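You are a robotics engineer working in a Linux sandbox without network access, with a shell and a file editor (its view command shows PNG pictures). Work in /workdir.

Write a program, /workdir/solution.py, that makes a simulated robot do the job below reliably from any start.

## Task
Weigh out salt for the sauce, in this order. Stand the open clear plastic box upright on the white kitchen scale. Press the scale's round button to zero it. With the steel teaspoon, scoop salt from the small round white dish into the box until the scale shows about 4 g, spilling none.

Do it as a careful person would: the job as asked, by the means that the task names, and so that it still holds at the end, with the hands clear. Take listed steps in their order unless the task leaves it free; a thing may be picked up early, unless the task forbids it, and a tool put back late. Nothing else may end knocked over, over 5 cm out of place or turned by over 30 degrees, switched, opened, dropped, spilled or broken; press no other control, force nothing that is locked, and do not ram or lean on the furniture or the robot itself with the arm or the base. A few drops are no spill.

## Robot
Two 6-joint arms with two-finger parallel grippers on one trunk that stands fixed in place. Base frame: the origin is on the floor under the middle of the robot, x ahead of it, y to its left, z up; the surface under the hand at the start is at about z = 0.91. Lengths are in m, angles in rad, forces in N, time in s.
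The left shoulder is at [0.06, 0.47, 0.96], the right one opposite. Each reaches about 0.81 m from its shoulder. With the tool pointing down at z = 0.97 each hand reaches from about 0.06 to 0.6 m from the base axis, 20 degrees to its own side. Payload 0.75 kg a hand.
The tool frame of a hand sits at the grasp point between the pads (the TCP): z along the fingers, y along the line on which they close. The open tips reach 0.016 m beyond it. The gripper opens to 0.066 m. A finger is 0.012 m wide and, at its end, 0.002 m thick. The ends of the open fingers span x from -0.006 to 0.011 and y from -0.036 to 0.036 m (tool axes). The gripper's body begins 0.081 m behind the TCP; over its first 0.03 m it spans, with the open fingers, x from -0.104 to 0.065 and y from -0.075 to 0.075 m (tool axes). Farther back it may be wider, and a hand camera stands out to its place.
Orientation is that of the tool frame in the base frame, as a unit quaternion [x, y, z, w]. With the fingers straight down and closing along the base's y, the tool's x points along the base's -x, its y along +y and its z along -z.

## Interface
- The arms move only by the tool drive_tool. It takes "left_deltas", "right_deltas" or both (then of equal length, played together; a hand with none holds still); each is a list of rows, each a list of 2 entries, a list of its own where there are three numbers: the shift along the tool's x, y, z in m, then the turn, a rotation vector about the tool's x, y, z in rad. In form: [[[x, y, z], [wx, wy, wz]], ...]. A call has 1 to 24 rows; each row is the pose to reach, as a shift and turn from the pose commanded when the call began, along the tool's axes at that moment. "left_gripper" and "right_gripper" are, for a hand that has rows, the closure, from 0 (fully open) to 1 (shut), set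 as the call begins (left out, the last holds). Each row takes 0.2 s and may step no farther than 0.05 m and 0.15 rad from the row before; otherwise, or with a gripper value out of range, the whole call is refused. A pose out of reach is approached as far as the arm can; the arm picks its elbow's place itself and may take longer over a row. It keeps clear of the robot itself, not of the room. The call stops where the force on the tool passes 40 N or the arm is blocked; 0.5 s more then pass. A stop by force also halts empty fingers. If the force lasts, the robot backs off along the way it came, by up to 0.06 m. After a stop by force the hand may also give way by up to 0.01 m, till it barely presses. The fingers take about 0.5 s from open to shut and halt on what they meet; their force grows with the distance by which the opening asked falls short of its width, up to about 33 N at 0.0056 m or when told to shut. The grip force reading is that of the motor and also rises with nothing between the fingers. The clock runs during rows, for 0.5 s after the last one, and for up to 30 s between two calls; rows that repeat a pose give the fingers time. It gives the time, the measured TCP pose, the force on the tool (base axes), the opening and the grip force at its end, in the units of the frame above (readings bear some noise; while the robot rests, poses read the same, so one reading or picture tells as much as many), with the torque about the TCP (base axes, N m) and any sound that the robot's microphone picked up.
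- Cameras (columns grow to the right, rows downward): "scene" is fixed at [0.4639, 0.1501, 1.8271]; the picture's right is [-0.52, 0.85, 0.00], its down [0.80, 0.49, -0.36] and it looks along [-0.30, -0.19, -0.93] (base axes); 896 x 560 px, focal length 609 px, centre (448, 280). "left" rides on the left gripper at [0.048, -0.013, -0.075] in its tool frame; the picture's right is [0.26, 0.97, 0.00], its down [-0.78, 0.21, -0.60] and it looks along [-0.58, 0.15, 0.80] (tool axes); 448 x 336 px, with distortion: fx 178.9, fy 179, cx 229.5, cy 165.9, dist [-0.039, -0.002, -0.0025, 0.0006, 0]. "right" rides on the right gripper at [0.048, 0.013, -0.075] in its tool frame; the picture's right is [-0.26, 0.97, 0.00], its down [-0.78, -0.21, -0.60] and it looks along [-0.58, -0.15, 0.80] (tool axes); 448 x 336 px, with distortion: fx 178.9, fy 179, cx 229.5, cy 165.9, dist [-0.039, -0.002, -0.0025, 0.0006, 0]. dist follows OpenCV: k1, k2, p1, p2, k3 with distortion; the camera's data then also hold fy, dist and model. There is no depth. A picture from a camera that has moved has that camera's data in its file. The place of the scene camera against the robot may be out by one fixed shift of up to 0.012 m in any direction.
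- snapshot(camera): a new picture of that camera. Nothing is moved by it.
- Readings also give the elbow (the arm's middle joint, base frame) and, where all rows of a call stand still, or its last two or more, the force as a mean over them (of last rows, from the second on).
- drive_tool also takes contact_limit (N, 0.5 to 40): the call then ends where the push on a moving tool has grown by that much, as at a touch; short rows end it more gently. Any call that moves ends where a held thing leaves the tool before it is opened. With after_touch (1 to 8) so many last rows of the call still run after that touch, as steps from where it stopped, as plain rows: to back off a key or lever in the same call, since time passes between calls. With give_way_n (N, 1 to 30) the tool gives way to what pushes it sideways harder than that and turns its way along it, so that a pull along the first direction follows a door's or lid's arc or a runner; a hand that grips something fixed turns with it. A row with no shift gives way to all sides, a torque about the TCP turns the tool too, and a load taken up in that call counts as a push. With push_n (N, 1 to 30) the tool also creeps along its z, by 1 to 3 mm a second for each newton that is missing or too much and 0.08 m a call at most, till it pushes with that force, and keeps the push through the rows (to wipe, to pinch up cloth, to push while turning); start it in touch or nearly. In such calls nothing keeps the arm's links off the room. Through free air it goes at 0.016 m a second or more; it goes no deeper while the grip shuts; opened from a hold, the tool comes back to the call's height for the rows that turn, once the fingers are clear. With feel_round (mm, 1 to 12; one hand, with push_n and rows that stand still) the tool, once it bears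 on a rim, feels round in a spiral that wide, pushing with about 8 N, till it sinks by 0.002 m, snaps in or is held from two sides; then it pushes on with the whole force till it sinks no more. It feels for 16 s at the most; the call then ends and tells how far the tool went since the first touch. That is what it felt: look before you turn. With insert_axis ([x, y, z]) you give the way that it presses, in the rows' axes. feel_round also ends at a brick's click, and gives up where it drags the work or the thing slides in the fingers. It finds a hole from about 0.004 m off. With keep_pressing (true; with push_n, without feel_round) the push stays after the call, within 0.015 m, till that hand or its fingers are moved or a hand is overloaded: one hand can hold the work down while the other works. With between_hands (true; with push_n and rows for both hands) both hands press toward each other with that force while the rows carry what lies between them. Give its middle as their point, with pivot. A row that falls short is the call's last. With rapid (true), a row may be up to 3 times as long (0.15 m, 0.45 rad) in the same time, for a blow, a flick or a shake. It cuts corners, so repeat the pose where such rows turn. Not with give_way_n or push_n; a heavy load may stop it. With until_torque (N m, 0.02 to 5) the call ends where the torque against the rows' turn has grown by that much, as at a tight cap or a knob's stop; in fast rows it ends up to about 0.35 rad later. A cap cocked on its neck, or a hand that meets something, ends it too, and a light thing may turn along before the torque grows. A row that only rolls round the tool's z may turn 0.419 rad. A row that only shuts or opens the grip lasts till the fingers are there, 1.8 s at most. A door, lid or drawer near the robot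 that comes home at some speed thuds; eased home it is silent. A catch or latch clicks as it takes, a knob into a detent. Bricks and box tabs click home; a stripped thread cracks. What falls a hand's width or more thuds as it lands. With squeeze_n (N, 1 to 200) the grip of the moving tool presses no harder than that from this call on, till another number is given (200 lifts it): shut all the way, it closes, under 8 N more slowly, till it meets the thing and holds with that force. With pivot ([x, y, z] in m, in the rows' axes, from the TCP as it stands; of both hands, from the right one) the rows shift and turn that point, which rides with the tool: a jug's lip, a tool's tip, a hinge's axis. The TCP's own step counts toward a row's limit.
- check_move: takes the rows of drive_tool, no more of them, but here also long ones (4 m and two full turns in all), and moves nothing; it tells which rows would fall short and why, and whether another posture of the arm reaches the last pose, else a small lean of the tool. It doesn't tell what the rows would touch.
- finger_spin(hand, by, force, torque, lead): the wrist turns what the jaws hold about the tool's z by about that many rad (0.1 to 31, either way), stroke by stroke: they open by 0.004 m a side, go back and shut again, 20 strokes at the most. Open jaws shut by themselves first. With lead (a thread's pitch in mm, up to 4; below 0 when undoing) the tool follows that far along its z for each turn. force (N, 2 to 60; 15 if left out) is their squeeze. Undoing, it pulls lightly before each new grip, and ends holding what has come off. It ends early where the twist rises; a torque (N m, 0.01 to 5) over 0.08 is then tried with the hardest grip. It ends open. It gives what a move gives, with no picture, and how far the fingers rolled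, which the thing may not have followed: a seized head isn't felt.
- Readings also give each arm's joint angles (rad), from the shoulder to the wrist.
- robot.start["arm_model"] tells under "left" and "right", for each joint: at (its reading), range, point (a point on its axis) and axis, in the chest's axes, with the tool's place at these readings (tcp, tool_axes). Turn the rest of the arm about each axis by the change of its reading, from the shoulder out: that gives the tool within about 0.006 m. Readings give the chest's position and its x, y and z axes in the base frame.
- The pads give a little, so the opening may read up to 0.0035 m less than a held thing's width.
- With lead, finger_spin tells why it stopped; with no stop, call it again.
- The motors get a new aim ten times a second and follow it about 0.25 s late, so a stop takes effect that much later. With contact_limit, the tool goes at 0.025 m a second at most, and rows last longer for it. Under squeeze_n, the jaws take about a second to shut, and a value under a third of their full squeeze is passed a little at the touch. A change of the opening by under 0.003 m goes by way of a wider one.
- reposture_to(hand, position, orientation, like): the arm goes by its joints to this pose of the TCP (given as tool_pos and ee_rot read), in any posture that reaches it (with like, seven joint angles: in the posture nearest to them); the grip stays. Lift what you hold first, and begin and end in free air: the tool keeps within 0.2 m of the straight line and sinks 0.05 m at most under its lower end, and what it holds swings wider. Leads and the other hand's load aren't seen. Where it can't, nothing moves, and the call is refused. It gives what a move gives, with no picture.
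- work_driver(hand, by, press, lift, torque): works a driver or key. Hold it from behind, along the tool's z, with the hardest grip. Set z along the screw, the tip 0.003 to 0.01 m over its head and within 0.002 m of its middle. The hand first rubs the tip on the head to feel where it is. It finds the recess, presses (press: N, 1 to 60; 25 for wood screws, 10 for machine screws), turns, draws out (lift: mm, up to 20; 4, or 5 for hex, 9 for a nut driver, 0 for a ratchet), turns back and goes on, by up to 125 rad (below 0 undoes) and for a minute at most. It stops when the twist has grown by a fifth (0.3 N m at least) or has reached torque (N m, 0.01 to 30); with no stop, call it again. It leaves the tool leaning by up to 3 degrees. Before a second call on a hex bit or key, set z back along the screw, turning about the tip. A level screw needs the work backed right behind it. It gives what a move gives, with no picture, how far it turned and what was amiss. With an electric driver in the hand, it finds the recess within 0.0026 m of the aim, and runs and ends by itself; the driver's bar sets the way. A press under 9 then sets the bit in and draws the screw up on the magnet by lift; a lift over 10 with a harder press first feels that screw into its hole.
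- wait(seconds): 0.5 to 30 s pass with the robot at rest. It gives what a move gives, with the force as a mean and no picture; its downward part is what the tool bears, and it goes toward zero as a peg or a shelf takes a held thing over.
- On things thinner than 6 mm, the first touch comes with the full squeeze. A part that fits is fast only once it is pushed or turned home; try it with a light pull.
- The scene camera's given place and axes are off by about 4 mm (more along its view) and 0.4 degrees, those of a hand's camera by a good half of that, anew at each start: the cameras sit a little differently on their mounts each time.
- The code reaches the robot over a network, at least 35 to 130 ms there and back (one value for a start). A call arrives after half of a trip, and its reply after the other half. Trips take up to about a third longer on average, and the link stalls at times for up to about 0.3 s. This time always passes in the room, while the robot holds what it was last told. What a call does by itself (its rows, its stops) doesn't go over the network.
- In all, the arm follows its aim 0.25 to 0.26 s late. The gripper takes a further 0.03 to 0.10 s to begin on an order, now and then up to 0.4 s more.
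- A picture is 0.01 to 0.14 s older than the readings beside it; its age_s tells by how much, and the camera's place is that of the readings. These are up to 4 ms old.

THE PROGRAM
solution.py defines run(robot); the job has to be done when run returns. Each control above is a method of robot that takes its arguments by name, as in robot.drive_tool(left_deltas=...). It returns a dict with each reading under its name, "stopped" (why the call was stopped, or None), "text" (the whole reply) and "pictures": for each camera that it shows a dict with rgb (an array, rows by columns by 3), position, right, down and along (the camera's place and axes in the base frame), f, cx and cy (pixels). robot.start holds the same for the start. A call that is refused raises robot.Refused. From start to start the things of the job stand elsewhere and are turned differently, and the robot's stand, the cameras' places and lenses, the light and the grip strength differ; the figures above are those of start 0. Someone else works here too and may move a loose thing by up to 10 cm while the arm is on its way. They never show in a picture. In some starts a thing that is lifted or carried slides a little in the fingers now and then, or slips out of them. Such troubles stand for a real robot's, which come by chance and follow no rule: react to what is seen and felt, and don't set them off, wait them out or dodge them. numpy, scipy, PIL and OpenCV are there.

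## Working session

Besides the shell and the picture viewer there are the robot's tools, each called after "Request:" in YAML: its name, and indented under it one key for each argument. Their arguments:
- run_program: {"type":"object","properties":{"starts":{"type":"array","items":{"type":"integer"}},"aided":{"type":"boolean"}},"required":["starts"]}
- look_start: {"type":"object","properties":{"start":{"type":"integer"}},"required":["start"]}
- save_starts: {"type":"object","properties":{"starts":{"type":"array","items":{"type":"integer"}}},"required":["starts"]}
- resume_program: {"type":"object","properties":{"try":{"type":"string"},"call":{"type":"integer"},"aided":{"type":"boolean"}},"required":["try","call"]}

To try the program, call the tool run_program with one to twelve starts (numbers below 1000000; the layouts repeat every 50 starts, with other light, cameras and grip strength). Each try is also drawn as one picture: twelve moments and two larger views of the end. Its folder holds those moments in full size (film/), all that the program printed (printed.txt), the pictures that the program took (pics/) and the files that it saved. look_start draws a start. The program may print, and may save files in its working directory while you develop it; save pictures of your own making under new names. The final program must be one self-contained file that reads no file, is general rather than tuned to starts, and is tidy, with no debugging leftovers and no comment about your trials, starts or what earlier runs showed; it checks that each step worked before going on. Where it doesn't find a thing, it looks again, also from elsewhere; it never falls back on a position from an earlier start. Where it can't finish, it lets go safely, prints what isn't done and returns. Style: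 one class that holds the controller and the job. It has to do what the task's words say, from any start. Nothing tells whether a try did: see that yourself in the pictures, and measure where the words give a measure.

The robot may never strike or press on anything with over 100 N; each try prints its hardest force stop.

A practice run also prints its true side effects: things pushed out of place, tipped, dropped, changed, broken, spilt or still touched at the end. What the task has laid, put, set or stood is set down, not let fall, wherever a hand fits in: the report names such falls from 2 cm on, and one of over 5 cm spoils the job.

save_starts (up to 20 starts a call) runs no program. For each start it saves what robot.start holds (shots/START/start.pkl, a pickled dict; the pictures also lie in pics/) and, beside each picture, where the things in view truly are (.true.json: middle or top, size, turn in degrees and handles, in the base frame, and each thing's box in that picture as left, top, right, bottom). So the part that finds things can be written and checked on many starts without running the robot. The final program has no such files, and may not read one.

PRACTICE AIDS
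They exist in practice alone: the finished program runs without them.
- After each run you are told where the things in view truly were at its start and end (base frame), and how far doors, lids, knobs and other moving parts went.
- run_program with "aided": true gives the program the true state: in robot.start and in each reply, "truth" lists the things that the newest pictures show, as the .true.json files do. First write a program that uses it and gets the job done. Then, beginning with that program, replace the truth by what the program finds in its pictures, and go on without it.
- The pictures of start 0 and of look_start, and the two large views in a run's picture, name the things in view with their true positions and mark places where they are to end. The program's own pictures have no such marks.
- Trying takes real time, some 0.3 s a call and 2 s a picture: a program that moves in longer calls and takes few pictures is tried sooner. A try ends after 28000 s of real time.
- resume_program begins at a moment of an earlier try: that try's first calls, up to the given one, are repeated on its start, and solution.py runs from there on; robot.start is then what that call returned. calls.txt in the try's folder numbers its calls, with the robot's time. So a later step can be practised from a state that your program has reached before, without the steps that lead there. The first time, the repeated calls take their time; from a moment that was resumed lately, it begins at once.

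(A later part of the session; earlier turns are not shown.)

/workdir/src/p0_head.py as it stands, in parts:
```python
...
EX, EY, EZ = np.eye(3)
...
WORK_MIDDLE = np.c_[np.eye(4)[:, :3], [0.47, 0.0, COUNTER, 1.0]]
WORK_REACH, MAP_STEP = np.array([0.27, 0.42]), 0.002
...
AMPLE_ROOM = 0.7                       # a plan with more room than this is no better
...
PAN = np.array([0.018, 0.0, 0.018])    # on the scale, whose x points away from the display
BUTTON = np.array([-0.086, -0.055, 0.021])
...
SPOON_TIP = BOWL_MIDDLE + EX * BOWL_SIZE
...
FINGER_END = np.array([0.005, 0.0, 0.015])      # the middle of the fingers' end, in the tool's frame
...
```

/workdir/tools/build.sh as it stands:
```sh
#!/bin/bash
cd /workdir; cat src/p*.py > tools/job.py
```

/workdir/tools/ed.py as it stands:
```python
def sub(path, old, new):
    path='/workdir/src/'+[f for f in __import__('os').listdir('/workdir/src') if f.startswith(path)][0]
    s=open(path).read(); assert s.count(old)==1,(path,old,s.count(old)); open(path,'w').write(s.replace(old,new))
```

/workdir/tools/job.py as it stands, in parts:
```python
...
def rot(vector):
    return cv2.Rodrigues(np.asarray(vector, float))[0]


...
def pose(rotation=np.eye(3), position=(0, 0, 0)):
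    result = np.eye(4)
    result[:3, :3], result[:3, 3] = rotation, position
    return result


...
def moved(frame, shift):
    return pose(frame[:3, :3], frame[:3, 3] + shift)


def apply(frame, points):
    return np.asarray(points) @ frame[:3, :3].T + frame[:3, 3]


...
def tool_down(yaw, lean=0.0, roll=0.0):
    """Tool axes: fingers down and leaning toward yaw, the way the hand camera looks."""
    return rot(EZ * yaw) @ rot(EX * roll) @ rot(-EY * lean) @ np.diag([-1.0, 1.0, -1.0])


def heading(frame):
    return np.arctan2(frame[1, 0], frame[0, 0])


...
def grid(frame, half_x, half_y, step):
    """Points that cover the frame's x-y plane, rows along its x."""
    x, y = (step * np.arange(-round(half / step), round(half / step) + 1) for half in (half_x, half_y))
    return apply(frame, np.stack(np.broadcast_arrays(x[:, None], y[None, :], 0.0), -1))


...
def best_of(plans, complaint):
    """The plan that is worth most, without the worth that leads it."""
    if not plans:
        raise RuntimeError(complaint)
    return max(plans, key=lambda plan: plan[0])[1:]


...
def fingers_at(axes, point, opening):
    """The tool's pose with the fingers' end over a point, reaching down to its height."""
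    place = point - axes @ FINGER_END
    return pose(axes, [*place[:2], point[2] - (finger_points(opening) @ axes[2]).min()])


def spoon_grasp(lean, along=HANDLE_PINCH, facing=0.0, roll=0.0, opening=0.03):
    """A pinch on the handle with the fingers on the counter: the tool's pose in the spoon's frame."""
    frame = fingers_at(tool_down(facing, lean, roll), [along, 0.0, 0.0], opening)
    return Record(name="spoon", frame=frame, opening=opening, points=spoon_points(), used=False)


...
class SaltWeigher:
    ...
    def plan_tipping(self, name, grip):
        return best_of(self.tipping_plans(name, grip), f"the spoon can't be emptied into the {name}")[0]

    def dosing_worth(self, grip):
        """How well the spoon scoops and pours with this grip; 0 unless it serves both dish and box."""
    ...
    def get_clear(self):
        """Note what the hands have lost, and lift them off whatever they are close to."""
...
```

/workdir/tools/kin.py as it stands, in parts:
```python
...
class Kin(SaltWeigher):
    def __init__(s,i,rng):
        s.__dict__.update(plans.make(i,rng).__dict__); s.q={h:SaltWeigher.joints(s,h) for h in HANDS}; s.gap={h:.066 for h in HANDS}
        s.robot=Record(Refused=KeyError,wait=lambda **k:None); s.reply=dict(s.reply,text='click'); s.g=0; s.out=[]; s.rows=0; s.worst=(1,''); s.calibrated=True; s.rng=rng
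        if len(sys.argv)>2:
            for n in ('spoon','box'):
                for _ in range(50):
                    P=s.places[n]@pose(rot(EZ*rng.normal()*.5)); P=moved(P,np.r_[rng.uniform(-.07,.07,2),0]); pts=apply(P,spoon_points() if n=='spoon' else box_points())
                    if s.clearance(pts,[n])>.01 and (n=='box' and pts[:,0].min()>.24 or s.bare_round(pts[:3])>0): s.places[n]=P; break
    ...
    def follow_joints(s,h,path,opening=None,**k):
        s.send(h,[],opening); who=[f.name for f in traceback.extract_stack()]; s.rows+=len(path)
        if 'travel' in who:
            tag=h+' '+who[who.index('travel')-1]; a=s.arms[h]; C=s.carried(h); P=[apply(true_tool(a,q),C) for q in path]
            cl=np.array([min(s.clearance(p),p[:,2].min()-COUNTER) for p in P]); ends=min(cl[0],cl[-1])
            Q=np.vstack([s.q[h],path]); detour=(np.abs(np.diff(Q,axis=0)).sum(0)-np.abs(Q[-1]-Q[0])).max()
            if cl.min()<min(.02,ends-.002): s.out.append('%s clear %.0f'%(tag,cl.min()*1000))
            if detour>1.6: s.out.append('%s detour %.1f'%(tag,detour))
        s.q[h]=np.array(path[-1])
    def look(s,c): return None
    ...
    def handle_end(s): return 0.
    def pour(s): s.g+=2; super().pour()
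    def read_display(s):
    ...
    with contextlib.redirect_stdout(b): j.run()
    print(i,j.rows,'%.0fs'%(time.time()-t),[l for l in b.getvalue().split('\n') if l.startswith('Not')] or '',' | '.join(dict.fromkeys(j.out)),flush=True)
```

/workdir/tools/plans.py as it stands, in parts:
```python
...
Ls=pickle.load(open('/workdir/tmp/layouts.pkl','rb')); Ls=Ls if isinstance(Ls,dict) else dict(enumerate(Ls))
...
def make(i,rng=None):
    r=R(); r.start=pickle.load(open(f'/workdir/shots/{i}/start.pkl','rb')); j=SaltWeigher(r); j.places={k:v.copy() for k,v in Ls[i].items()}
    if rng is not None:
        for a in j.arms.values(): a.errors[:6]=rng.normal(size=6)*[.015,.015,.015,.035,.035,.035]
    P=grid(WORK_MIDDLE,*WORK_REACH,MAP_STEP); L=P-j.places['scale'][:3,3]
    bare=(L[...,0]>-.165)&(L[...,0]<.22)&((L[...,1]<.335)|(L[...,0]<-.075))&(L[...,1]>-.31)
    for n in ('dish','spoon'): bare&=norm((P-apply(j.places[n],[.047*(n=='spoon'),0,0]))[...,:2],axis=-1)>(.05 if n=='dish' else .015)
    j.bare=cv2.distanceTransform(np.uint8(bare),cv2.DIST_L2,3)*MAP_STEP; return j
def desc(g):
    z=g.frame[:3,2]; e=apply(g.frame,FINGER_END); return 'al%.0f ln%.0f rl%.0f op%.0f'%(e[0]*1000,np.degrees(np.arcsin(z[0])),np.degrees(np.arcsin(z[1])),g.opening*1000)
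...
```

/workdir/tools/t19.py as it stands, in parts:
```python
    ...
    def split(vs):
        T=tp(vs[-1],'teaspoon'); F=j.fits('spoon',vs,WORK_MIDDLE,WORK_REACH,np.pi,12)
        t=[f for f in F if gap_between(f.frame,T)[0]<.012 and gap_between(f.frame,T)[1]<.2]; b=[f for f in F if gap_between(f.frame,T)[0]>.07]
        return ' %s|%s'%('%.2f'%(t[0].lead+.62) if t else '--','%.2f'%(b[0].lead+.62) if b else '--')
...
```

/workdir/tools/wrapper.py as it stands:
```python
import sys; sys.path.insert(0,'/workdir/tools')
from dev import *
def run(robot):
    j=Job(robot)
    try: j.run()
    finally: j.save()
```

```bash
cd /workdir; python3 - <<'E'
s=open('tools/kin.py').read()
s=s.replace("        if len(sys.argv)>2:\n            for n in ('spoon','box'):","""        s.low=(9,''); s.leans=[]
        if len(sys.argv)>2 and sys.argv[2]=='far':
            goal=[(.55,-.08),(.5,-.08),(.55,-.03),(.55,.02),(.45,-.13),(.58,-.05),(.4,.07)][i%7]; d=np.r_[goal-s.places['scale'][:2,3],0]; s.out.append(str(goal))
            P=grid(WORK_MIDDLE,*WORK_REACH,MAP_STEP); s.bare=np.roll(s.bare,np.round(d[:2]/MAP_STEP).astype(int),(0,1))*(P[...,0]>goal[0]-.16)
            for n in s.places:
                Q=moved(s.places[n],d); Q[0,3]=min(Q[0,3],dict(dish=.585,spoon=.62,box=.62,scale=1)[n]); s.places[n]=Q
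        elif len(sys.argv)>2:
            for n in ('spoon','box'):""")
s=s.replace("        s.q[h]=np.array(path[-1])","        s.q[h]=np.array(path[-1]); e=min(q[2] for q in path)\n        if e<s.low[0]: s.low=(e,h+' '+' '.join(w for w in who if w in('take','pour','scoop','travel','set_down','rise','look_at','move_box','put_salt_back','press_flat','survey','lay_spoon')))")
s=s.replace("    def pour(s): s.g+=2; super().pour()","    def pour(s): s.g+=2; s.leans.append(plans.desc(s.arms['left'].held).split()[1]+'/%.0f'%((apply(s.plan_tipping('box',s.spoon_grip)[-1],SPOON_TIP)[2]-.928)*1e3)); super().pour()")
s=s.replace("print(i,j.rows,","print(i,j.rows,j.leans[:1],'elbow %.2f %s'%j.low,")
open('tools/kin.py','w').write(s)
E
(timeout 570 python3 tools/kin.py 1 > tmp/k1.txt 2>&1 &) ; timeout 570 python3 tools/kin.py 2 far > tmp/k2.txt 2>&1; cut -c1-200 tmp/k1.txt; echo; cut -c1-260 tmp/k2.txt
```

```text
0 1404 ['ln40/40'] elbow 0.71 left survey look_at travel 4s  
1 1498 ['ln45/40'] elbow 0.72 right survey look_at travel 6s  
2 1376 ['ln45/40'] elbow 0.65 left survey travel 4s  
3 1645 ['ln49/54'] elbow 0.47 left lay_spoon set_down rise 10s  
4 1557 ['ln45/40'] elbow 0.71 right survey look_at travel 5s  
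5 1430 ['ln40/40'] elbow 0.73 left survey look_at travel 4s  
6 1675 ['ln45/40'] elbow 0.68 left survey travel 7s  
7 1413 ['ln40/40'] elbow 0.72 right move_box take travel 4s  
8 1592 ['ln45/46'] elbow 0.49 left take press_flat 7s  
9 1469 ['ln40/40'] elbow 0.72 left survey look_at travel 5s  
10 1443 ['ln40/40'] elbow 0.72 left survey travel 4s  
11 1456 ['ln40/40'] elbow 0.73 left survey look_at travel 5s  
12 1533 ['ln45/40'] elbow 0.73 left survey look_at travel 8s  
13 1381 ['ln49/40'] elbow 0.71 right survey look_at travel 5s  
14 1421 ['ln40/40'] elbow 0.72 left survey look_at travel 4s  
15 1379 ['ln49/40'] elbow 0.70 right move_box look_at travel 5s  
16 1606 ['ln45/40'] elbow 0.70 right survey look_at travel 8s  
17 1431 ['ln53/46'] elbow 0.72 left survey travel 6s  
18 1568 ['ln49/54'] elbow 0.71 right move_box look_at travel 11s  
19 1551 ['ln45/40'] elbow 0.71 left survey look_at travel 6s  
20 1513 ['ln45/40'] elbow 0.72 right survey look_at travel 8s  
21 1382 ['ln45/40'] elbow 0.70 left survey look_at travel 4s  
22 1392 ['ln45/40'] elbow 0.72 left survey look_at travel 3s  
23 1603 ['ln45/40'] elbow 0.58 left survey travel 7s  
24 1430 ['ln49/40'] elbow 0.71 left look_at travel 5s  
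25 1359 ['ln49/46'] elbow 0.70 right move_box look_at travel 7s  
26 1403 ['ln40/46'] elbow 0.71 right move_box look_at travel 5s  
27 1363 ['ln53/40'] elbow 0.72 right survey look_at travel 5s  
28 1699 ['ln49/40'] elbow 0.69 left survey travel 9s  
29 1599 ['ln49/54'] elbow 0.52 left take press_flat 11s  
30 1711 ['ln45/40'] elbow 0.71 right survey look_at travel 8s  
31 1364 ['ln49/46'] elbow 0.71 right move_box look_at travel 6s  
32 1439 ['ln40/40'] elbow 0.72 right survey look_at travel 5s  
33 1405 ['ln45/40'] elbow 0.74 left survey look_at travel 5s  
34 1435 ['ln45/40'] elbow 0.71 right survey look_at travel 5s  

0 1579 ['ln45/78'] elbow 0.66 right move_box set_down rise 13s  (0.55, -0.08)
1 1539 ['ln45/62'] elbow 0.71 right survey look_at travel 11s  (0.5, -0.08)
2 1539 ['ln45/78'] elbow 0.64 right move_box set_down rise 14s  (0.55, -0.03)
3 708 [] elbow 0.67 right move_box set_down rise 2s ["Not done (a pose is out of the right arm's reach): zeroing the scale, weighing out the salt"] (0.55, 0.02) | SETBACK keep_trying press_button travel solve a pose is out of the right arm's reach
4 1506 ['ln53/54'] elbow 0.70 left survey look_at travel 11s  (0.45, -0.13)
5 1383 ['ln53/70'] elbow 0.47 right move_box set_down rise 10s  (0.58, -0.05)
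6 1463 ['ln40/40'] elbow 0.68 left survey travel 5s  (0.4, 0.07)
7 1560 ['ln45/78'] elbow 0.44 right move_box 13s  (0.55, -0.08)
8 1008 [] elbow 0.70 right move_box look_at travel 17s ['Not done (no grasp moves the spoon to where it is needed): weighing out the salt', 'Not done (it shows 0 g): leaving the right weight on the scale'] (0.5, -0.08) | SETBACK keep_trying fetch_spoon stopove
9 1565 ['ln49/62'] elbow 0.68 right move_box set_down rise 12s  (0.55, -0.03)
10 721 [] elbow 0.68 right move_box set_down rise 2s ["Not done (a pose is out of the right arm's reach): zeroing the scale, weighing out the salt"] (0.55, 0.02) | SETBACK keep_trying press_button travel solve a pose is out of the right arm's reach
11 1607 ['ln49/62'] elbow 0.72 left survey look_at travel 13s  (0.45, -0.13)
12 1288 ['ln40/78'] elbow 0.50 right move_box set_down rise 7s  (0.58, -0.05)
13 1350 ['ln45/40'] elbow 0.68 right move_box set_down rise 4s  (0.4, 0.07)
14 1389 ['ln45/78'] elbow 0.59 right move_box 9s  (0.55, -0.08)
15 1315 ['ln53/62'] elbow 0.72 right survey look_at travel 8s  (0.5, -0.08)
16 1566 ['ln45/78'] elbow 0.47 left take press_flat 13s  (0.55, -0.03)
17 727 [] elbow 0.67 right move_box set_down rise 2s ["Not done (a pose is out of the right arm's reach): zeroing the scale, weighing out the salt"] (0.55, 0.02) | SETBACK keep_trying press_button travel solve a pose is out of the right arm's reach
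18 1575 ['ln53/54'] elbow 0.70 left survey look_at travel 15s  (0.45, -0.13)
19 1456 ['ln49/78'] elbow 0.52 right move_box set_down rise 14s  (0.58, -0.05)
20 1350 ['ln40/40'] elbow 0.70 right move_box set_down rise 5s  (0.4, 0.07)
21 913 [] elbow 0.66 right move_box set_down rise 19s ['Not done (no grasp moves the spoon to where it is needed): weighing out the salt', 'Not done (it shows 0 g): leaving the right weight on the scale'] (0.55, -0.08) | SETBACK keep_trying fetch_spoon stopove
22 1374 ['ln49/54'] elbow 0.72 right move_box look_at travel 7s  (0.5, -0.08)
23 1298 ['ln40/78'] elbow 0.57 left survey travel 10s  (0.55, -0.03)
24 710 [] elbow 0.68 right move_box set_down rise 2s ["Not done (a pose is out of the right arm's reach): zeroing the scale, weighing out the salt"] (0.55, 0.02) | SETBACK keep_trying press_button travel solve a pose is out of the right arm's reach
25 1339 ['ln53/54'] elbow 0.71 left survey look_at travel 8s  (0.45, -0.13)
26 1365 ['ln40/78'] elbow 0.51 right move_box set_down rise 10s  (0.58, -0.05)
27 1351 ['ln45/40'] elbow 0.70 left survey look_at travel 4s  (0.4, 0.07)
28 1632 ['ln45/78'] elbow 0.23 left lay_spoon set_down rise 13s  (0.55, -0.08)
29 1677 ['ln49/54'] elbow 0.48 left lay_spoon set_down rise 10s  (0.5, -0.08)
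30 1598 ['ln45/70'] elbow 0.37 left lay_spoon set_down rise 10s  (0.55, -0.03) | left lay_spoon clear 15
31 712 [] elbow 0.66 right move_box set_down rise 1s ["Not done (a pose is out of the right arm's reach): zeroing the scale, weighing out the salt"] (0.55, 0.02) | SETBACK keep_trying press_button travel solve a pose is out of the right arm's reach
32 1691 ['ln53/54'] elbow 0.73 left look_at travel 10s  (0.45, -0.13)
33 1594 ['ln49/78'] elbow 0.48 right move_box set_down rise 14s  (0.58, -0.05)
34 1410 ['ln45/40'] elbow 0.71 right move_box set_down rise 5s  (0.4, 0.07)
```

```bash
cd /workdir; cat > tools/ed2.py <<'E'
import glob
from ed import sub
def S(old,new):
    fs=[f for f in glob.glob('/workdir/src/p*') if old in open(f).read()]
    assert len(fs)==1,(fs,old); sub(fs[0].split('/')[-1][:2],old,new)
E
python3 - <<'E'
import sys; sys.path.insert(0,'/workdir/tools')
from ed2 import S
S('''        axes = self.places["scale"][:3, :3] @ tool_down(0.5, 0.1)
        frame = pose(axes, apply(self.places["scale"], BUTTON) - axes @ FINGER_END)
''','''        frame = self.plan_press()
''')
S('''    def spoon_room(self, poses, grip):''','''    def plan_press(self):
        """The right tool's pose with shut fingers on the button, as upright as its reach allows."""
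        plans = []
        for lean in (0.1, 0.3, 0.5):
            frame = self.places["scale"] @ fingers_at(tool_down(0.5, lean), BUTTON, 0.0)
            room = self.room("right", [frame, moved(frame, EZ * 0.03)], 0.0, ["scale"])
            if room > 0:
                plans.append((min(room, AMPLE_ROOM) - 0.5 * lean, frame))
        return best_of(plans, "the button is out of reach")[0]

    def spoon_room(self, poses, grip):''')
S('''                self.get_clear()
        raise LookupError''','''                with suppress(RuntimeError):
                    self.get_clear()
        raise LookupError''')
S('from itertools import product','from contextlib import suppress\nfrom itertools import product')
E
tools/build.sh; cat > tmp/w.py <<'E'
import sys; sys.path.insert(0,'/workdir/tools')
from plans import *
rng=np.random.default_rng(1)
for i in Ls:
    j=make(i,rng); j.places['box']=j.places['scale']@pose(rot(EZ*np.pi/2),PAN)
    W=[j.dosing_worth(spoon_grasp(np.radians(l)).frame) for l in (40,45,49,53)]
    F=j.plan_press(); print(i,np.round(j.places['scale'][:2,3],2),np.round(np.array(W)-W[1],2),'%.2f'%W[1],'press lean %.1f'%np.arccos(-F[2,2]),end=' |\n' if i%2 else ' | ')
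E
python3 tmp/w.py; cat > tmp/w2.py <<'E'
import sys; sys.path.insert(0,'/workdir/tools')
from plans import *
for i,goal in ((8,(.5,-.08)),(21,(.55,-.08))):
    L=Ls[i]; d=np.array(goal)-L['scale'][:2,3]
    print(i,{n:(np.round(np.minimum(L[n][:2,3]+d,[dict(dish=.585,spoon=.62,box=.62,scale=1)[n],9]),3),round(np.degrees(heading(L[n])))) for n in ('spoon','dish')})
print('real',sorted((round(norm(L['spoon'][:2,3]-[.06,.47]),2),i,round(np.degrees(heading(L['spoon'])))) for i,L in Ls.items())[-6:])
E
python3 tmp/w2.py
```

```text
0 [ 0.4  -0.03] [-0.01  0.    0.    0.01] 3.39 press lean 0.1 | 1 [ 0.4  -0.03] [-0.01  0.    0.    0.01] 3.39 press lean 0.1 |
2 [ 0.4  -0.03] [-0.01  0.    0.    0.01] 3.39 press lean 0.1 | 3 [ 0.5  -0.03] [-0.01  0.    0.14  0.22] 3.05 press lean 0.1 |
4 [ 0.4  -0.03] [-0.01  0.    0.    0.01] 3.39 press lean 0.1 | 5 [ 0.4  -0.03] [-0.01  0.    0.    0.01] 3.39 press lean 0.1 |
6 [ 0.4  -0.03] [-0.01  0.    0.    0.01] 3.39 press lean 0.1 | 7 [0.4  0.02] [0. 0. 0. 0.] 3.40 press lean 0.1 |
8 [ 0.45 -0.03] [-0.08  0.    0.06  0.12] 3.27 press lean 0.1 | 9 [ 0.4  -0.03] [-0.01  0.    0.    0.01] 3.39 press lean 0.1 |
10 [ 0.4  -0.03] [-0.01  0.    0.    0.01] 3.39 press lean 0.1 | 11 [ 0.4  -0.03] [-0.01  0.    0.    0.01] 3.39 press lean 0.1 |
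12 [ 0.4  -0.03] [-0.01  0.    0.    0.01] 3.39 press lean 0.1 | 13 [ 0.4  -0.08] [-0.06  0.    0.1   0.07] 3.27 press lean 0.1 |
14 [ 0.4  -0.03] [-0.01  0.    0.    0.01] 3.39 press lean 0.1 | 15 [ 0.4  -0.08] [-0.07  0.    0.09  0.06] 3.26 press lean 0.1 |
16 [0.4  0.02] [0. 0. 0. 0.] 3.40 press lean 0.1 | 17 [ 0.45 -0.08] [-0.28  0.    0.29  0.51] 2.75 press lean 0.1 |
18 [ 0.5  -0.03] [-0.2   0.    0.14  0.22] 3.05 press lean 0.1 | 19 [ 0.4  -0.03] [-0.01  0.    0.    0.01] 3.39 press lean 0.1 |
20 [0.4  0.02] [0. 0. 0. 0.] 3.40 press lean 0.1 | 21 [0.45 0.02] [-0.06  0.    0.01  0.01] 3.39 press lean 0.1 |
22 [0.4  0.02] [0. 0. 0. 0.] 3.40 press lean 0.1 | 23 [ 0.4  -0.03] [-0.01  0.    0.    0.01] 3.39 press lean 0.1 |
24 [ 0.4  -0.08] [-0.27  0.    0.1   0.06] 3.26 press lean 0.1 | 25 [ 0.45 -0.08] [-0.17  0.    0.09  0.09] 3.15 press lean 0.1 |
26 [0.45 0.02] [-0.06  0.    0.01  0.01] 3.39 press lean 0.1 | 27 [ 0.4  -0.03] [-0.01  0.    0.    0.01] 3.39 press lean 0.1 |
28 [ 0.4  -0.08] [-0.06  0.    0.1   0.08] 3.28 press lean 0.1 | 29 [ 0.5  -0.03] [-0.07  0.    0.08  0.16] 3.11 press lean 0.1 |
30 [ 0.4  -0.03] [-0.01  0.    0.    0.01] 3.39 press lean 0.1 | 31 [ 0.45 -0.08] [-0.17  0.    0.09  0.11] 3.15 press lean 0.1 |
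32 [ 0.4  -0.03] [-0.01  0.    0.    0.01] 3.39 press lean 0.1 | 33 [ 0.4  -0.03] [-0.01  0.    0.    0.01] 3.39 press lean 0.1 |
34 [ 0.4  -0.03] [-0.01  0.    0.    0.01] 3.39 press lean 0.1 | 8 {'spoon': (array([0.6  , 0.117]), 114), 'dish': (array([0.416, 0.142]), 92)}
21 {'spoon': (array([0.62 , 0.135]), -120), 'dish': (array([0.458, 0.08 ]), 72)}
real [(np.float64(0.51), 30, 103), (np.float64(0.52), 21, -120), (np.float64(0.52), 29, -174), (np.float64(0.54), 28, 38), (np.float64(0.58), 8, 114), (np.float64(0.6), 3, 76)]
```

```bash
cd /workdir; python3 - <<'E'
import sys; sys.path.insert(0,'/workdir/tools')
from ed2 import S
S('(0.0, np.pi), (0.0, 0.3, 0.6),','(0.0, np.pi), (0.0, 0.3, 0.6, 0.85),')
E
tools/build.sh; awk 'length>110' tools/job.py; cp tools/wrapper.py solution.py
```

```text
(no output)
```

Request:
run_program:
  starts: [37,87,137,187,237,417,418,403,431,445]
  aided: true

```text
start 37: the program ran to its end; ended at 488 s after 278 calls; force stops 2, the hardest at 40 N; side effects: none; picture: runs/028_start37/film.png
truly, at the start (base frame, m): food box middle [0.618, -0.26, 0.94], turned 172.0 degrees; kitchen scale pan top [0.568, -0.08, 0.928], turned -90.0 degrees; kitchen scale tare button middle [0.464, -0.135, 0.929], slid to -0.0 (shut 0.0, open 0.002); teaspoon middle [0.475, 0.218, 0.917], turned 0.0 degrees; salt dish middle [0.562, 0.083, 0.933], turned -83.0 degrees; kitchen scale middle [0.55, -0.08, 0.919], turned -90.0 degrees
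truly, at the end (base frame, m): food box middle [0.568, -0.078, 0.958], turned -90.0 degrees; kitchen scale pan top [0.568, -0.08, 0.928], turned -90.0 degrees; kitchen scale tare button middle [0.464, -0.135, 0.929], slid to -0.0 (shut 0.0, open 0.002); teaspoon middle [0.455, 0.215, 0.917], turned -1.0 degrees; salt dish middle [0.561, 0.084, 0.933], turned -82.0 degrees
truly, parts that move: kitchen scale tare button slides from 0 (shut) to 2 (open) mm: -0 at the start, -0 to 2 on the way, -0 at the end; top sink unit drawer slides from 0 (shut) to 475 (open) mm: 0 at the start, 0 to 0 on the way, 0 at the end
Trying again: the left arm was stopped: stopped in row 9 (left hand): the force on the tool passed its limit at 40 N (the readings are from after the stop); the commanded pose is now the measured one
Trying again: the left arm was stopped: stopped in row 3 (left hand): the force on the tool passed its limit at 40 N (the readings are from after the stop); the commanded pose is now the measured one
The scale shows 4 g.

start 87: the program ran to its end; ended at 400 s after 202 calls; force stops 0; side effects: spilled 2 ml, and the words allow no drop; something was spilt; picture: runs/028_start87/film.png
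truly, at the start (base frame, m): food box middle [0.618, -0.26, 0.94], turned 172.0 degrees; kitchen scale pan top [0.568, -0.08, 0.928], turned -90.0 degrees; kitchen scale tare button middle [0.464, -0.135, 0.929], slid to -0.0 (shut 0.0, open 0.002); teaspoon middle [0.475, 0.218, 0.917], turned 0.0 degrees; salt dish middle [0.562, 0.083, 0.933], turned -83.0 degrees; kitchen scale middle [0.55, -0.08, 0.919], turned -90.0 degrees
truly, at the end (base frame, m): food box middle [0.569, -0.083, 0.958], turned -90.0 degrees; kitchen scale pan top [0.568, -0.08, 0.928], turned -90.0 degrees; kitchen scale tare button middle [0.464, -0.135, 0.929], slid to -0.0 (shut 0.0, open 0.002); teaspoon middle [0.459, 0.216, 0.917], turned -1.0 degrees; salt dish middle [0.562, 0.083, 0.933], turned -83.0 degrees
truly, parts that move: kitchen scale tare button slides from 0 (shut) to 2 (open) mm: -0 at the start, -0 to 1.5 on the way, -0 at the end; top sink unit drawer slides from 0 (shut) to 475 (open) mm: 0 at the start, 0 to 0 on the way, 0 at the end
Trying again: the spoon has shifted in the fingers
Trying again: a pose is out of the left arm's reach
Trying again: a pose is out of the left arm's reach
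Trying again: a pose is out of the left arm's reach
Trying again: a pose is out of the left arm's reach
Trying again: a pose is out of the left arm's reach
Trying again: a pose is out of the left arm's reach
Trying again: a pose is out of the left arm's reach
Trying again: a pose is out of the left arm's reach
Trying again: a pose is out of the left arm's reach
Trying again: a pose is out of the left arm's reach
Trying again: a pose is out of the left arm's reach
Trying again: a pose is out of the left arm's reach
Trying again: a pose is out of the left arm's reach
Trying again: a pose is out of the left arm's reach
Trying again: a pose is out of the left arm's reach
Trying again: a pose is out of the left arm's reach
Trying again: a pose is out of the left arm's reach
Trying again: a pose is out of the left arm's reach
Trying again: a pose is out of the left arm's reach
Trying again: a pose is out of the left arm's reach
Trying again: a pose is out of the left arm's reach
Not done (a pose is out of the left arm's reach): weighing out the salt
Trying again: a pose is out of the left arm's reach
Trying again: a pose is out of the left arm's reach
Trying again: a pose is out of the left arm's reach
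Trying again: a pose is out of the left arm's reach
Trying again: a pose is out of the left arm's reach
Trying again: a pose is out of the left arm's reach
Trying again: a pose is out of the left arm's reach
Trying again: a pose is out of the left arm's reach
Not done (a pose is out of the left arm's reach): laying the spoon back
The scale shows 3 g.

start 137: the program ran to its end; ended at 661 s after 360 calls; force stops 1, the hardest at 40 N; side effects: none; picture: runs/028_start137/film.png
truly, at the start (base frame, m): food box middle [0.618, -0.26, 0.94], turned 172.0 degrees; kitchen scale pan top [0.568, -0.08, 0.928], turned -90.0 degrees; kitchen scale tare button middle [0.464, -0.135, 0.929], slid to -0.0 (shut 0.0, open 0.002); teaspoon middle [0.475, 0.218, 0.917], turned 0.0 degrees; salt dish middle [0.562, 0.083, 0.933], turned -83.0 degrees; kitchen scale middle [0.55, -0.08, 0.919], turned -90.0 degrees
truly, at the end (base frame, m): food box middle [0.568, -0.08, 0.958], turned -90.0 degrees; kitchen scale pan top [0.568, -0.08, 0.928], turned -90.0 degrees; kitchen scale tare button middle [0.464, -0.135, 0.929], slid to -0.0 (shut 0.0, open 0.002); teaspoon middle [0.474, 0.217, 0.917], turned -1.0 degrees; salt dish middle [0.562, 0.083, 0.933], turned -83.0 degrees
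truly, parts that move: kitchen scale tare button slides from 0 (shut) to 2 (open) mm: -0 at the start, -0 to 2 on the way, -0 at the end; top sink unit drawer slides from 0 (shut) to 475 (open) mm: 0 at the start, 0 to 0 on the way, 0 at the end
Trying again: the left arm was stopped: stopped in row 21 (left hand): the held thing left the tool; the commanded pose is now the measured one
Trying again: the left arm was stopped: stopped in row 15 (left hand): the force on the tool passed its limit at 40 N (the readings are from after the stop); the commanded pose is now the measured one
Trying again: the spoon doesn't reach into the dish
The scale shows 4 g.

start 187: the program ran to its end; ended at 543 s after 292 calls; force stops 0; side effects: none; picture: runs/028_start187/film.png
truly, at the start (base frame, m): food box middle [0.618, -0.26, 0.94], turned 172.0 degrees; kitchen scale pan top [0.568, -0.08, 0.928], turned -90.0 degrees; kitchen scale tare button middle [0.464, -0.135, 0.929], slid to -0.0 (shut 0.0, open 0.002); teaspoon middle [0.475, 0.218, 0.917], turned 0.0 degrees; salt dish middle [0.562, 0.083, 0.933], turned -83.0 degrees; kitchen scale middle [0.55, -0.08, 0.919], turned -90.0 degrees
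truly, at the end (base frame, m): food box middle [0.571, -0.08, 0.958], turned -99.0 degrees; kitchen scale pan top [0.568, -0.08, 0.928], turned -90.0 degrees; kitchen scale tare button middle [0.464, -0.135, 0.929], slid to -0.0 (shut 0.0, open 0.002); teaspoon middle [0.475, 0.216, 0.917], turned -1.0 degrees; salt dish middle [0.562, 0.083, 0.933], turned -83.0 degrees
truly, parts that move: kitchen scale tare button slides from 0 (shut) to 2 (open) mm: -0 at the start, -0 to 1.6 on the way, -0 at the end; top sink unit drawer slides from 0 (shut) to 475 (open) mm: 0 at the start, 0 to 0 on the way, 0 at the end
Trying again: the box was moved
The scale shows 4 g.

start 237: the program ran to its end; ended at 473 s after 260 calls; force stops 0; side effects: none; picture: runs/028_start237/film.png
truly, at the start (base frame, m): food box middle [0.618, -0.26, 0.94], turned 172.0 degrees; kitchen scale pan top [0.568, -0.08, 0.928], turned -90.0 degrees; kitchen scale tare button middle [0.464, -0.135, 0.929], slid to -0.0 (shut 0.0, open 0.002); teaspoon middle [0.475, 0.218, 0.917], turned 0.0 degrees; salt dish middle [0.562, 0.083, 0.933], turned -83.0 degrees; kitchen scale middle [0.55, -0.08, 0.919], turned -90.0 degrees
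truly, at the end (base frame, m): food box middle [0.567, -0.08, 0.958], turned -89.0 degrees; kitchen scale pan top [0.568, -0.08, 0.928], turned -90.0 degrees; kitchen scale tare button middle [0.464, -0.135, 0.929], slid to -0.0 (shut 0.0, open 0.002); teaspoon middle [0.462, 0.215, 0.917], turned -1.0 degrees; salt dish middle [0.562, 0.083, 0.933], turned -83.0 degrees
truly, parts that move: kitchen scale tare button slides from 0 (shut) to 2 (open) mm: -0 at the start, -0 to 1.4 on the way, -0 at the end; top sink unit drawer slides from 0 (shut) to 475 (open) mm: 0 at the start, 0 to 0 on the way, 0 at the end
Trying again: the box was moved
The scale shows 4 g.

start 417: the program ran to its end; ended at 574 s after 322 calls; force stops 0; side effects: none; picture: runs/028_start417/film.png
truly, at the start (base frame, m): food box middle [0.499, -0.328, 0.94], turned 106.0 degrees; kitchen scale pan top [0.468, -0.08, 0.928], turned -90.0 degrees; kitchen scale tare button middle [0.364, -0.135, 0.929], slid to -0.0 (shut 0.0, open 0.002); teaspoon middle [0.384, 0.118, 0.917], turned 32.0 degrees; salt dish middle [0.568, 0.079, 0.933], turned 64.0 degrees; kitchen scale middle [0.45, -0.08, 0.919], turned -90.0 degrees
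truly, at the end (base frame, m): food box middle [0.467, -0.08, 0.958], turned 90.0 degrees; kitchen scale pan top [0.468, -0.08, 0.928], turned -90.0 degrees; kitchen scale tare button middle [0.364, -0.135, 0.929], slid to -0.0 (shut 0.0, open 0.002); teaspoon middle [0.383, 0.119, 0.917], turned 32.0 degrees; salt dish middle [0.568, 0.079, 0.933], turned 64.0 degrees
truly, parts that move: kitchen scale tare button slides from 0 (shut) to 2 (open) mm: -0 at the start, -0 to 1.5 on the way, -0 at the end; top sink unit drawer slides from 0 (shut) to 475 (open) mm: 0 at the start, 0 to 0 on the way, 0 at the end; tap lever turns from 0 (shut) to 40 (open) degrees: 0 at the start, 0 to 0 on the way, 0 at the end; tap spout turns from 0 (shut) to 60 (open) degrees: 0 at the start, 0 to 0 on the way, 0 at the end
The scale shows 4 g.

start 418: the program ran to its end; ended at 685 s after 386 calls; force stops 0; side effects: none; picture: runs/028_start418/film.png
truly, at the start (base frame, m): food box middle [0.58, -0.207, 0.94], turned -173.0 degrees; kitchen scale pan top [0.518, -0.03, 0.928], turned -90.0 degrees; kitchen scale tare button middle [0.414, -0.085, 0.929], slid to -0.0 (shut 0.0, open 0.002); teaspoon middle [0.399, 0.243, 0.917], turned 165.0 degrees; salt dish middle [0.568, 0.133, 0.933], turned 139.0 degrees; kitchen scale middle [0.5, -0.03, 0.919], turned -90.0 degrees
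truly, at the end (base frame, m): food box middle [0.517, -0.029, 0.958], turned -90.0 degrees; kitchen scale pan top [0.518, -0.03, 0.928], turned -90.0 degrees; kitchen scale tare button middle [0.414, -0.085, 0.929], slid to -0.0 (shut 0.0, open 0.002); teaspoon middle [0.401, 0.242, 0.917], turned 165.0 degrees; salt dish middle [0.568, 0.133, 0.933], turned 139.0 degrees
truly, parts that move: kitchen scale tare button slides from 0 (shut) to 2 (open) mm: -0 at the start, -0 to 2 on the way, -0 at the end; top sink unit drawer slides from 0 (shut) to 475 (open) mm: 0 at the start, 0 to 0 on the way, 0 at the end; tap lever turns from 0 (shut) to 40 (open) degrees: 0 at the start, 0 to 0 on the way, 0 at the end
Trying again: the box was moved
Trying again: the spoon isn't between the fingers
The scale shows 4 g.

start 403: the program ran to its end; ended at 649 s after 352 calls; force stops 0; side effects: none; picture: runs/028_start403/film.png
truly, at the start (base frame, m): food box middle [0.57, -0.244, 0.94], turned 130.0 degrees; kitchen scale pan top [0.518, -0.03, 0.928], turned -90.0 degrees; kitchen scale tare button middle [0.414, -0.085, 0.929], slid to -0.0 (shut 0.0, open 0.002); teaspoon middle [0.619, 0.24, 0.917], turned 76.0 degrees; salt dish middle [0.52, 0.12, 0.933], turned 80.0 degrees; kitchen scale middle [0.5, -0.03, 0.919], turned -90.0 degrees
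truly, at the end (base frame, m): food box middle [0.519, -0.028, 0.958], turned 91.0 degrees; kitchen scale pan top [0.518, -0.03, 0.928], turned -90.0 degrees; kitchen scale tare button middle [0.414, -0.085, 0.929], slid to -0.0 (shut 0.0, open 0.002); teaspoon middle [0.619, 0.24, 0.917], turned 78.0 degrees; salt dish middle [0.52, 0.12, 0.933], turned 80.0 degrees
truly, parts that move: kitchen scale tare button slides from 0 (shut) to 2 (open) mm: -0 at the start, -0 to 1.9 on the way, -0 at the end; top sink unit drawer slides from 0 (shut) to 475 (open) mm: 0 at the start, 0 to 0 on the way, 0 at the end; tap spout turns from 0 (shut) to 60 (open) degrees: 0 at the start, 0 to 0 on the way, 0 at the end; tap lever turns from 0 (shut) to 40 (open) degrees: 0 at the start, 0 to 0 on the way, 0 at the end
The scale shows 4 g.

start 431: the program ran to its end; ended at 496 s after 262 calls; force stops 0; side effects: none; picture: runs/028_start431/film.png
truly, at the start (base frame, m): food box middle [0.332, -0.284, 0.94], turned 64.0 degrees; kitchen scale pan top [0.468, -0.08, 0.928], turned -90.0 degrees; kitchen scale tare button middle [0.364, -0.135, 0.929], slid to -0.0 (shut 0.0, open 0.002); teaspoon middle [0.3, 0.19, 0.917], turned -95.0 degrees; salt dish middle [0.493, 0.086, 0.933], turned 97.0 degrees; kitchen scale middle [0.45, -0.08, 0.919], turned -90.0 degrees; top sink unit drawer middle [0.525, -0.13, 0.788], slid to 0.0 (shut 0.0, open 0.475)
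truly, at the end (base frame, m): food box middle [0.468, -0.083, 0.958], turned 90.0 degrees; kitchen scale pan top [0.468, -0.08, 0.928], turned -90.0 degrees; kitchen scale tare button middle [0.364, -0.135, 0.929], slid to -0.0 (shut 0.0, open 0.002); teaspoon middle [0.302, 0.205, 0.917], turned -95.0 degrees; salt dish middle [0.492, 0.087, 0.933], turned 97.0 degrees
truly, parts that move: kitchen scale tare button slides from 0 (shut) to 2 (open) mm: -0 at the start, -0 to 1.3 on the way, -0 at the end; top sink unit drawer slides from 0 (shut) to 475 (open) mm: 0 at the start, 0 to 0 on the way, 0 at the end; tap spout turns from 0 (shut) to 60 (open) degrees: 0 at the start, 0 to 0 on the way, 0 at the end; second sink unit drawer slides from 0 (shut) to 475 (open) mm: 0 at the start, 0 to 0 on the way, 0 at the end; tap lever turns from 0 (shut) to 40 (open) degrees: 0 at the start, 0 to 0 on the way, 0 at the end
Trying again: the box was moved
The scale shows 4 g.

start 445: the program ran to its end; ended at 436 s after 238 calls; force stops 0; side effects: none; picture: runs/028_start445/film.png
truly, at the start (base frame, m): food box middle [0.468, -0.248, 0.94], turned 130.0 degrees; kitchen scale pan top [0.418, -0.03, 0.928], turned -90.0 degrees; kitchen scale tare button middle [0.314, -0.085, 0.929], slid to -0.0 (shut 0.0, open 0.002); teaspoon middle [0.508, 0.216, 0.917], turned -21.0 degrees; salt dish middle [0.306, 0.179, 0.933], turned 177.0 degrees; kitchen scale middle [0.4, -0.03, 0.919], turned -90.0 degrees; top sink unit drawer middle [0.475, -0.08, 0.788], slid to 0.0 (shut 0.0, open 0.475)
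truly, at the end (base frame, m): food box middle [0.418, -0.03, 0.958], turned 90.0 degrees; kitchen scale pan top [0.418, -0.03, 0.928], turned -90.0 degrees; kitchen scale tare button middle [0.314, -0.085, 0.929], slid to -0.0 (shut 0.0, open 0.002); teaspoon middle [0.509, 0.216, 0.917], turned -20.0 degrees; salt dish middle [0.306, 0.179, 0.933], turned 177.0 degrees
truly, parts that move: kitchen scale tare button slides from 0 (shut) to 2 (open) mm: -0 at the start, -0 to 1.6 on the way, -0 at the end; top sink unit drawer slides from 0 (shut) to 475 (open) mm: 0 at the start, 0 to 0 on the way, 0 at the end; tap lever turns from 0 (shut) to 40 (open) degrees: 0 at the start, 0 to 0 on the way, 0 at the end; tap spout turns from 0 (shut) to 60 (open) degrees: 0 at the start, 0 to 0 on the way, 0 at the end; second sink unit drawer slides from 0 (shut) to 475 (open) mm: 0 at the start, 0 to 0 on the way, 0 at the end
The scale shows 4 g.
```

```bash
cd /workdir; ls; ls src tools; ls runs | tail -30; wc -l src/* tools/job.py
```

```text
pics
runs
shots
solution.py
src
start0
tmp
tools
src:
p0_head.py
p1_geom.py
p2_cam.py
p3_misc.py
p4_find.py
p5_ctl.py
p6_plan.py
p7_job.py

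tools:
__pycache__
brief.py
build.sh
bumps.py
dev.py
dry.py
ed.py
ed2.py
gaps.py
job.py
kin.py
mont.py
plans.py
show.py
slides.py
summ.py
t1.py
t10.py
t11.py
t12.py
t13.py
t14.py
t15.py
t16.py
t17.py
t18.py
t19.py
t2.py
t20.py
t21.py
t22.py
t3.py
t4.py
t5.py
t6.py
t7.py
t8.py
t9.py
vis.py
wrapper.py
025_start303
025_start326
025_start331
026_start35
026_start36
026_start37
026_start38
026_start39
026_start40
026_start41
026_start42
026_start43
026_start44
026_start45
026_start46
027_start137
027_start187
027_start37
027_start45
027_start87
028_start137
028_start187
028_start237
028_start37
028_start403
028_start417
028_start418
028_start431
028_start445
028_start87
   105 src/p0_head.py
   124 src/p1_geom.py
   117 src/p2_cam.py
   141 src/p3_misc.py
   184 src/p4_find.py
   363 src/p5_ctl.py
   188 src/p6_plan.py
   363 src/p7_job.py
  1585 tools/job.py
  3170 total
```

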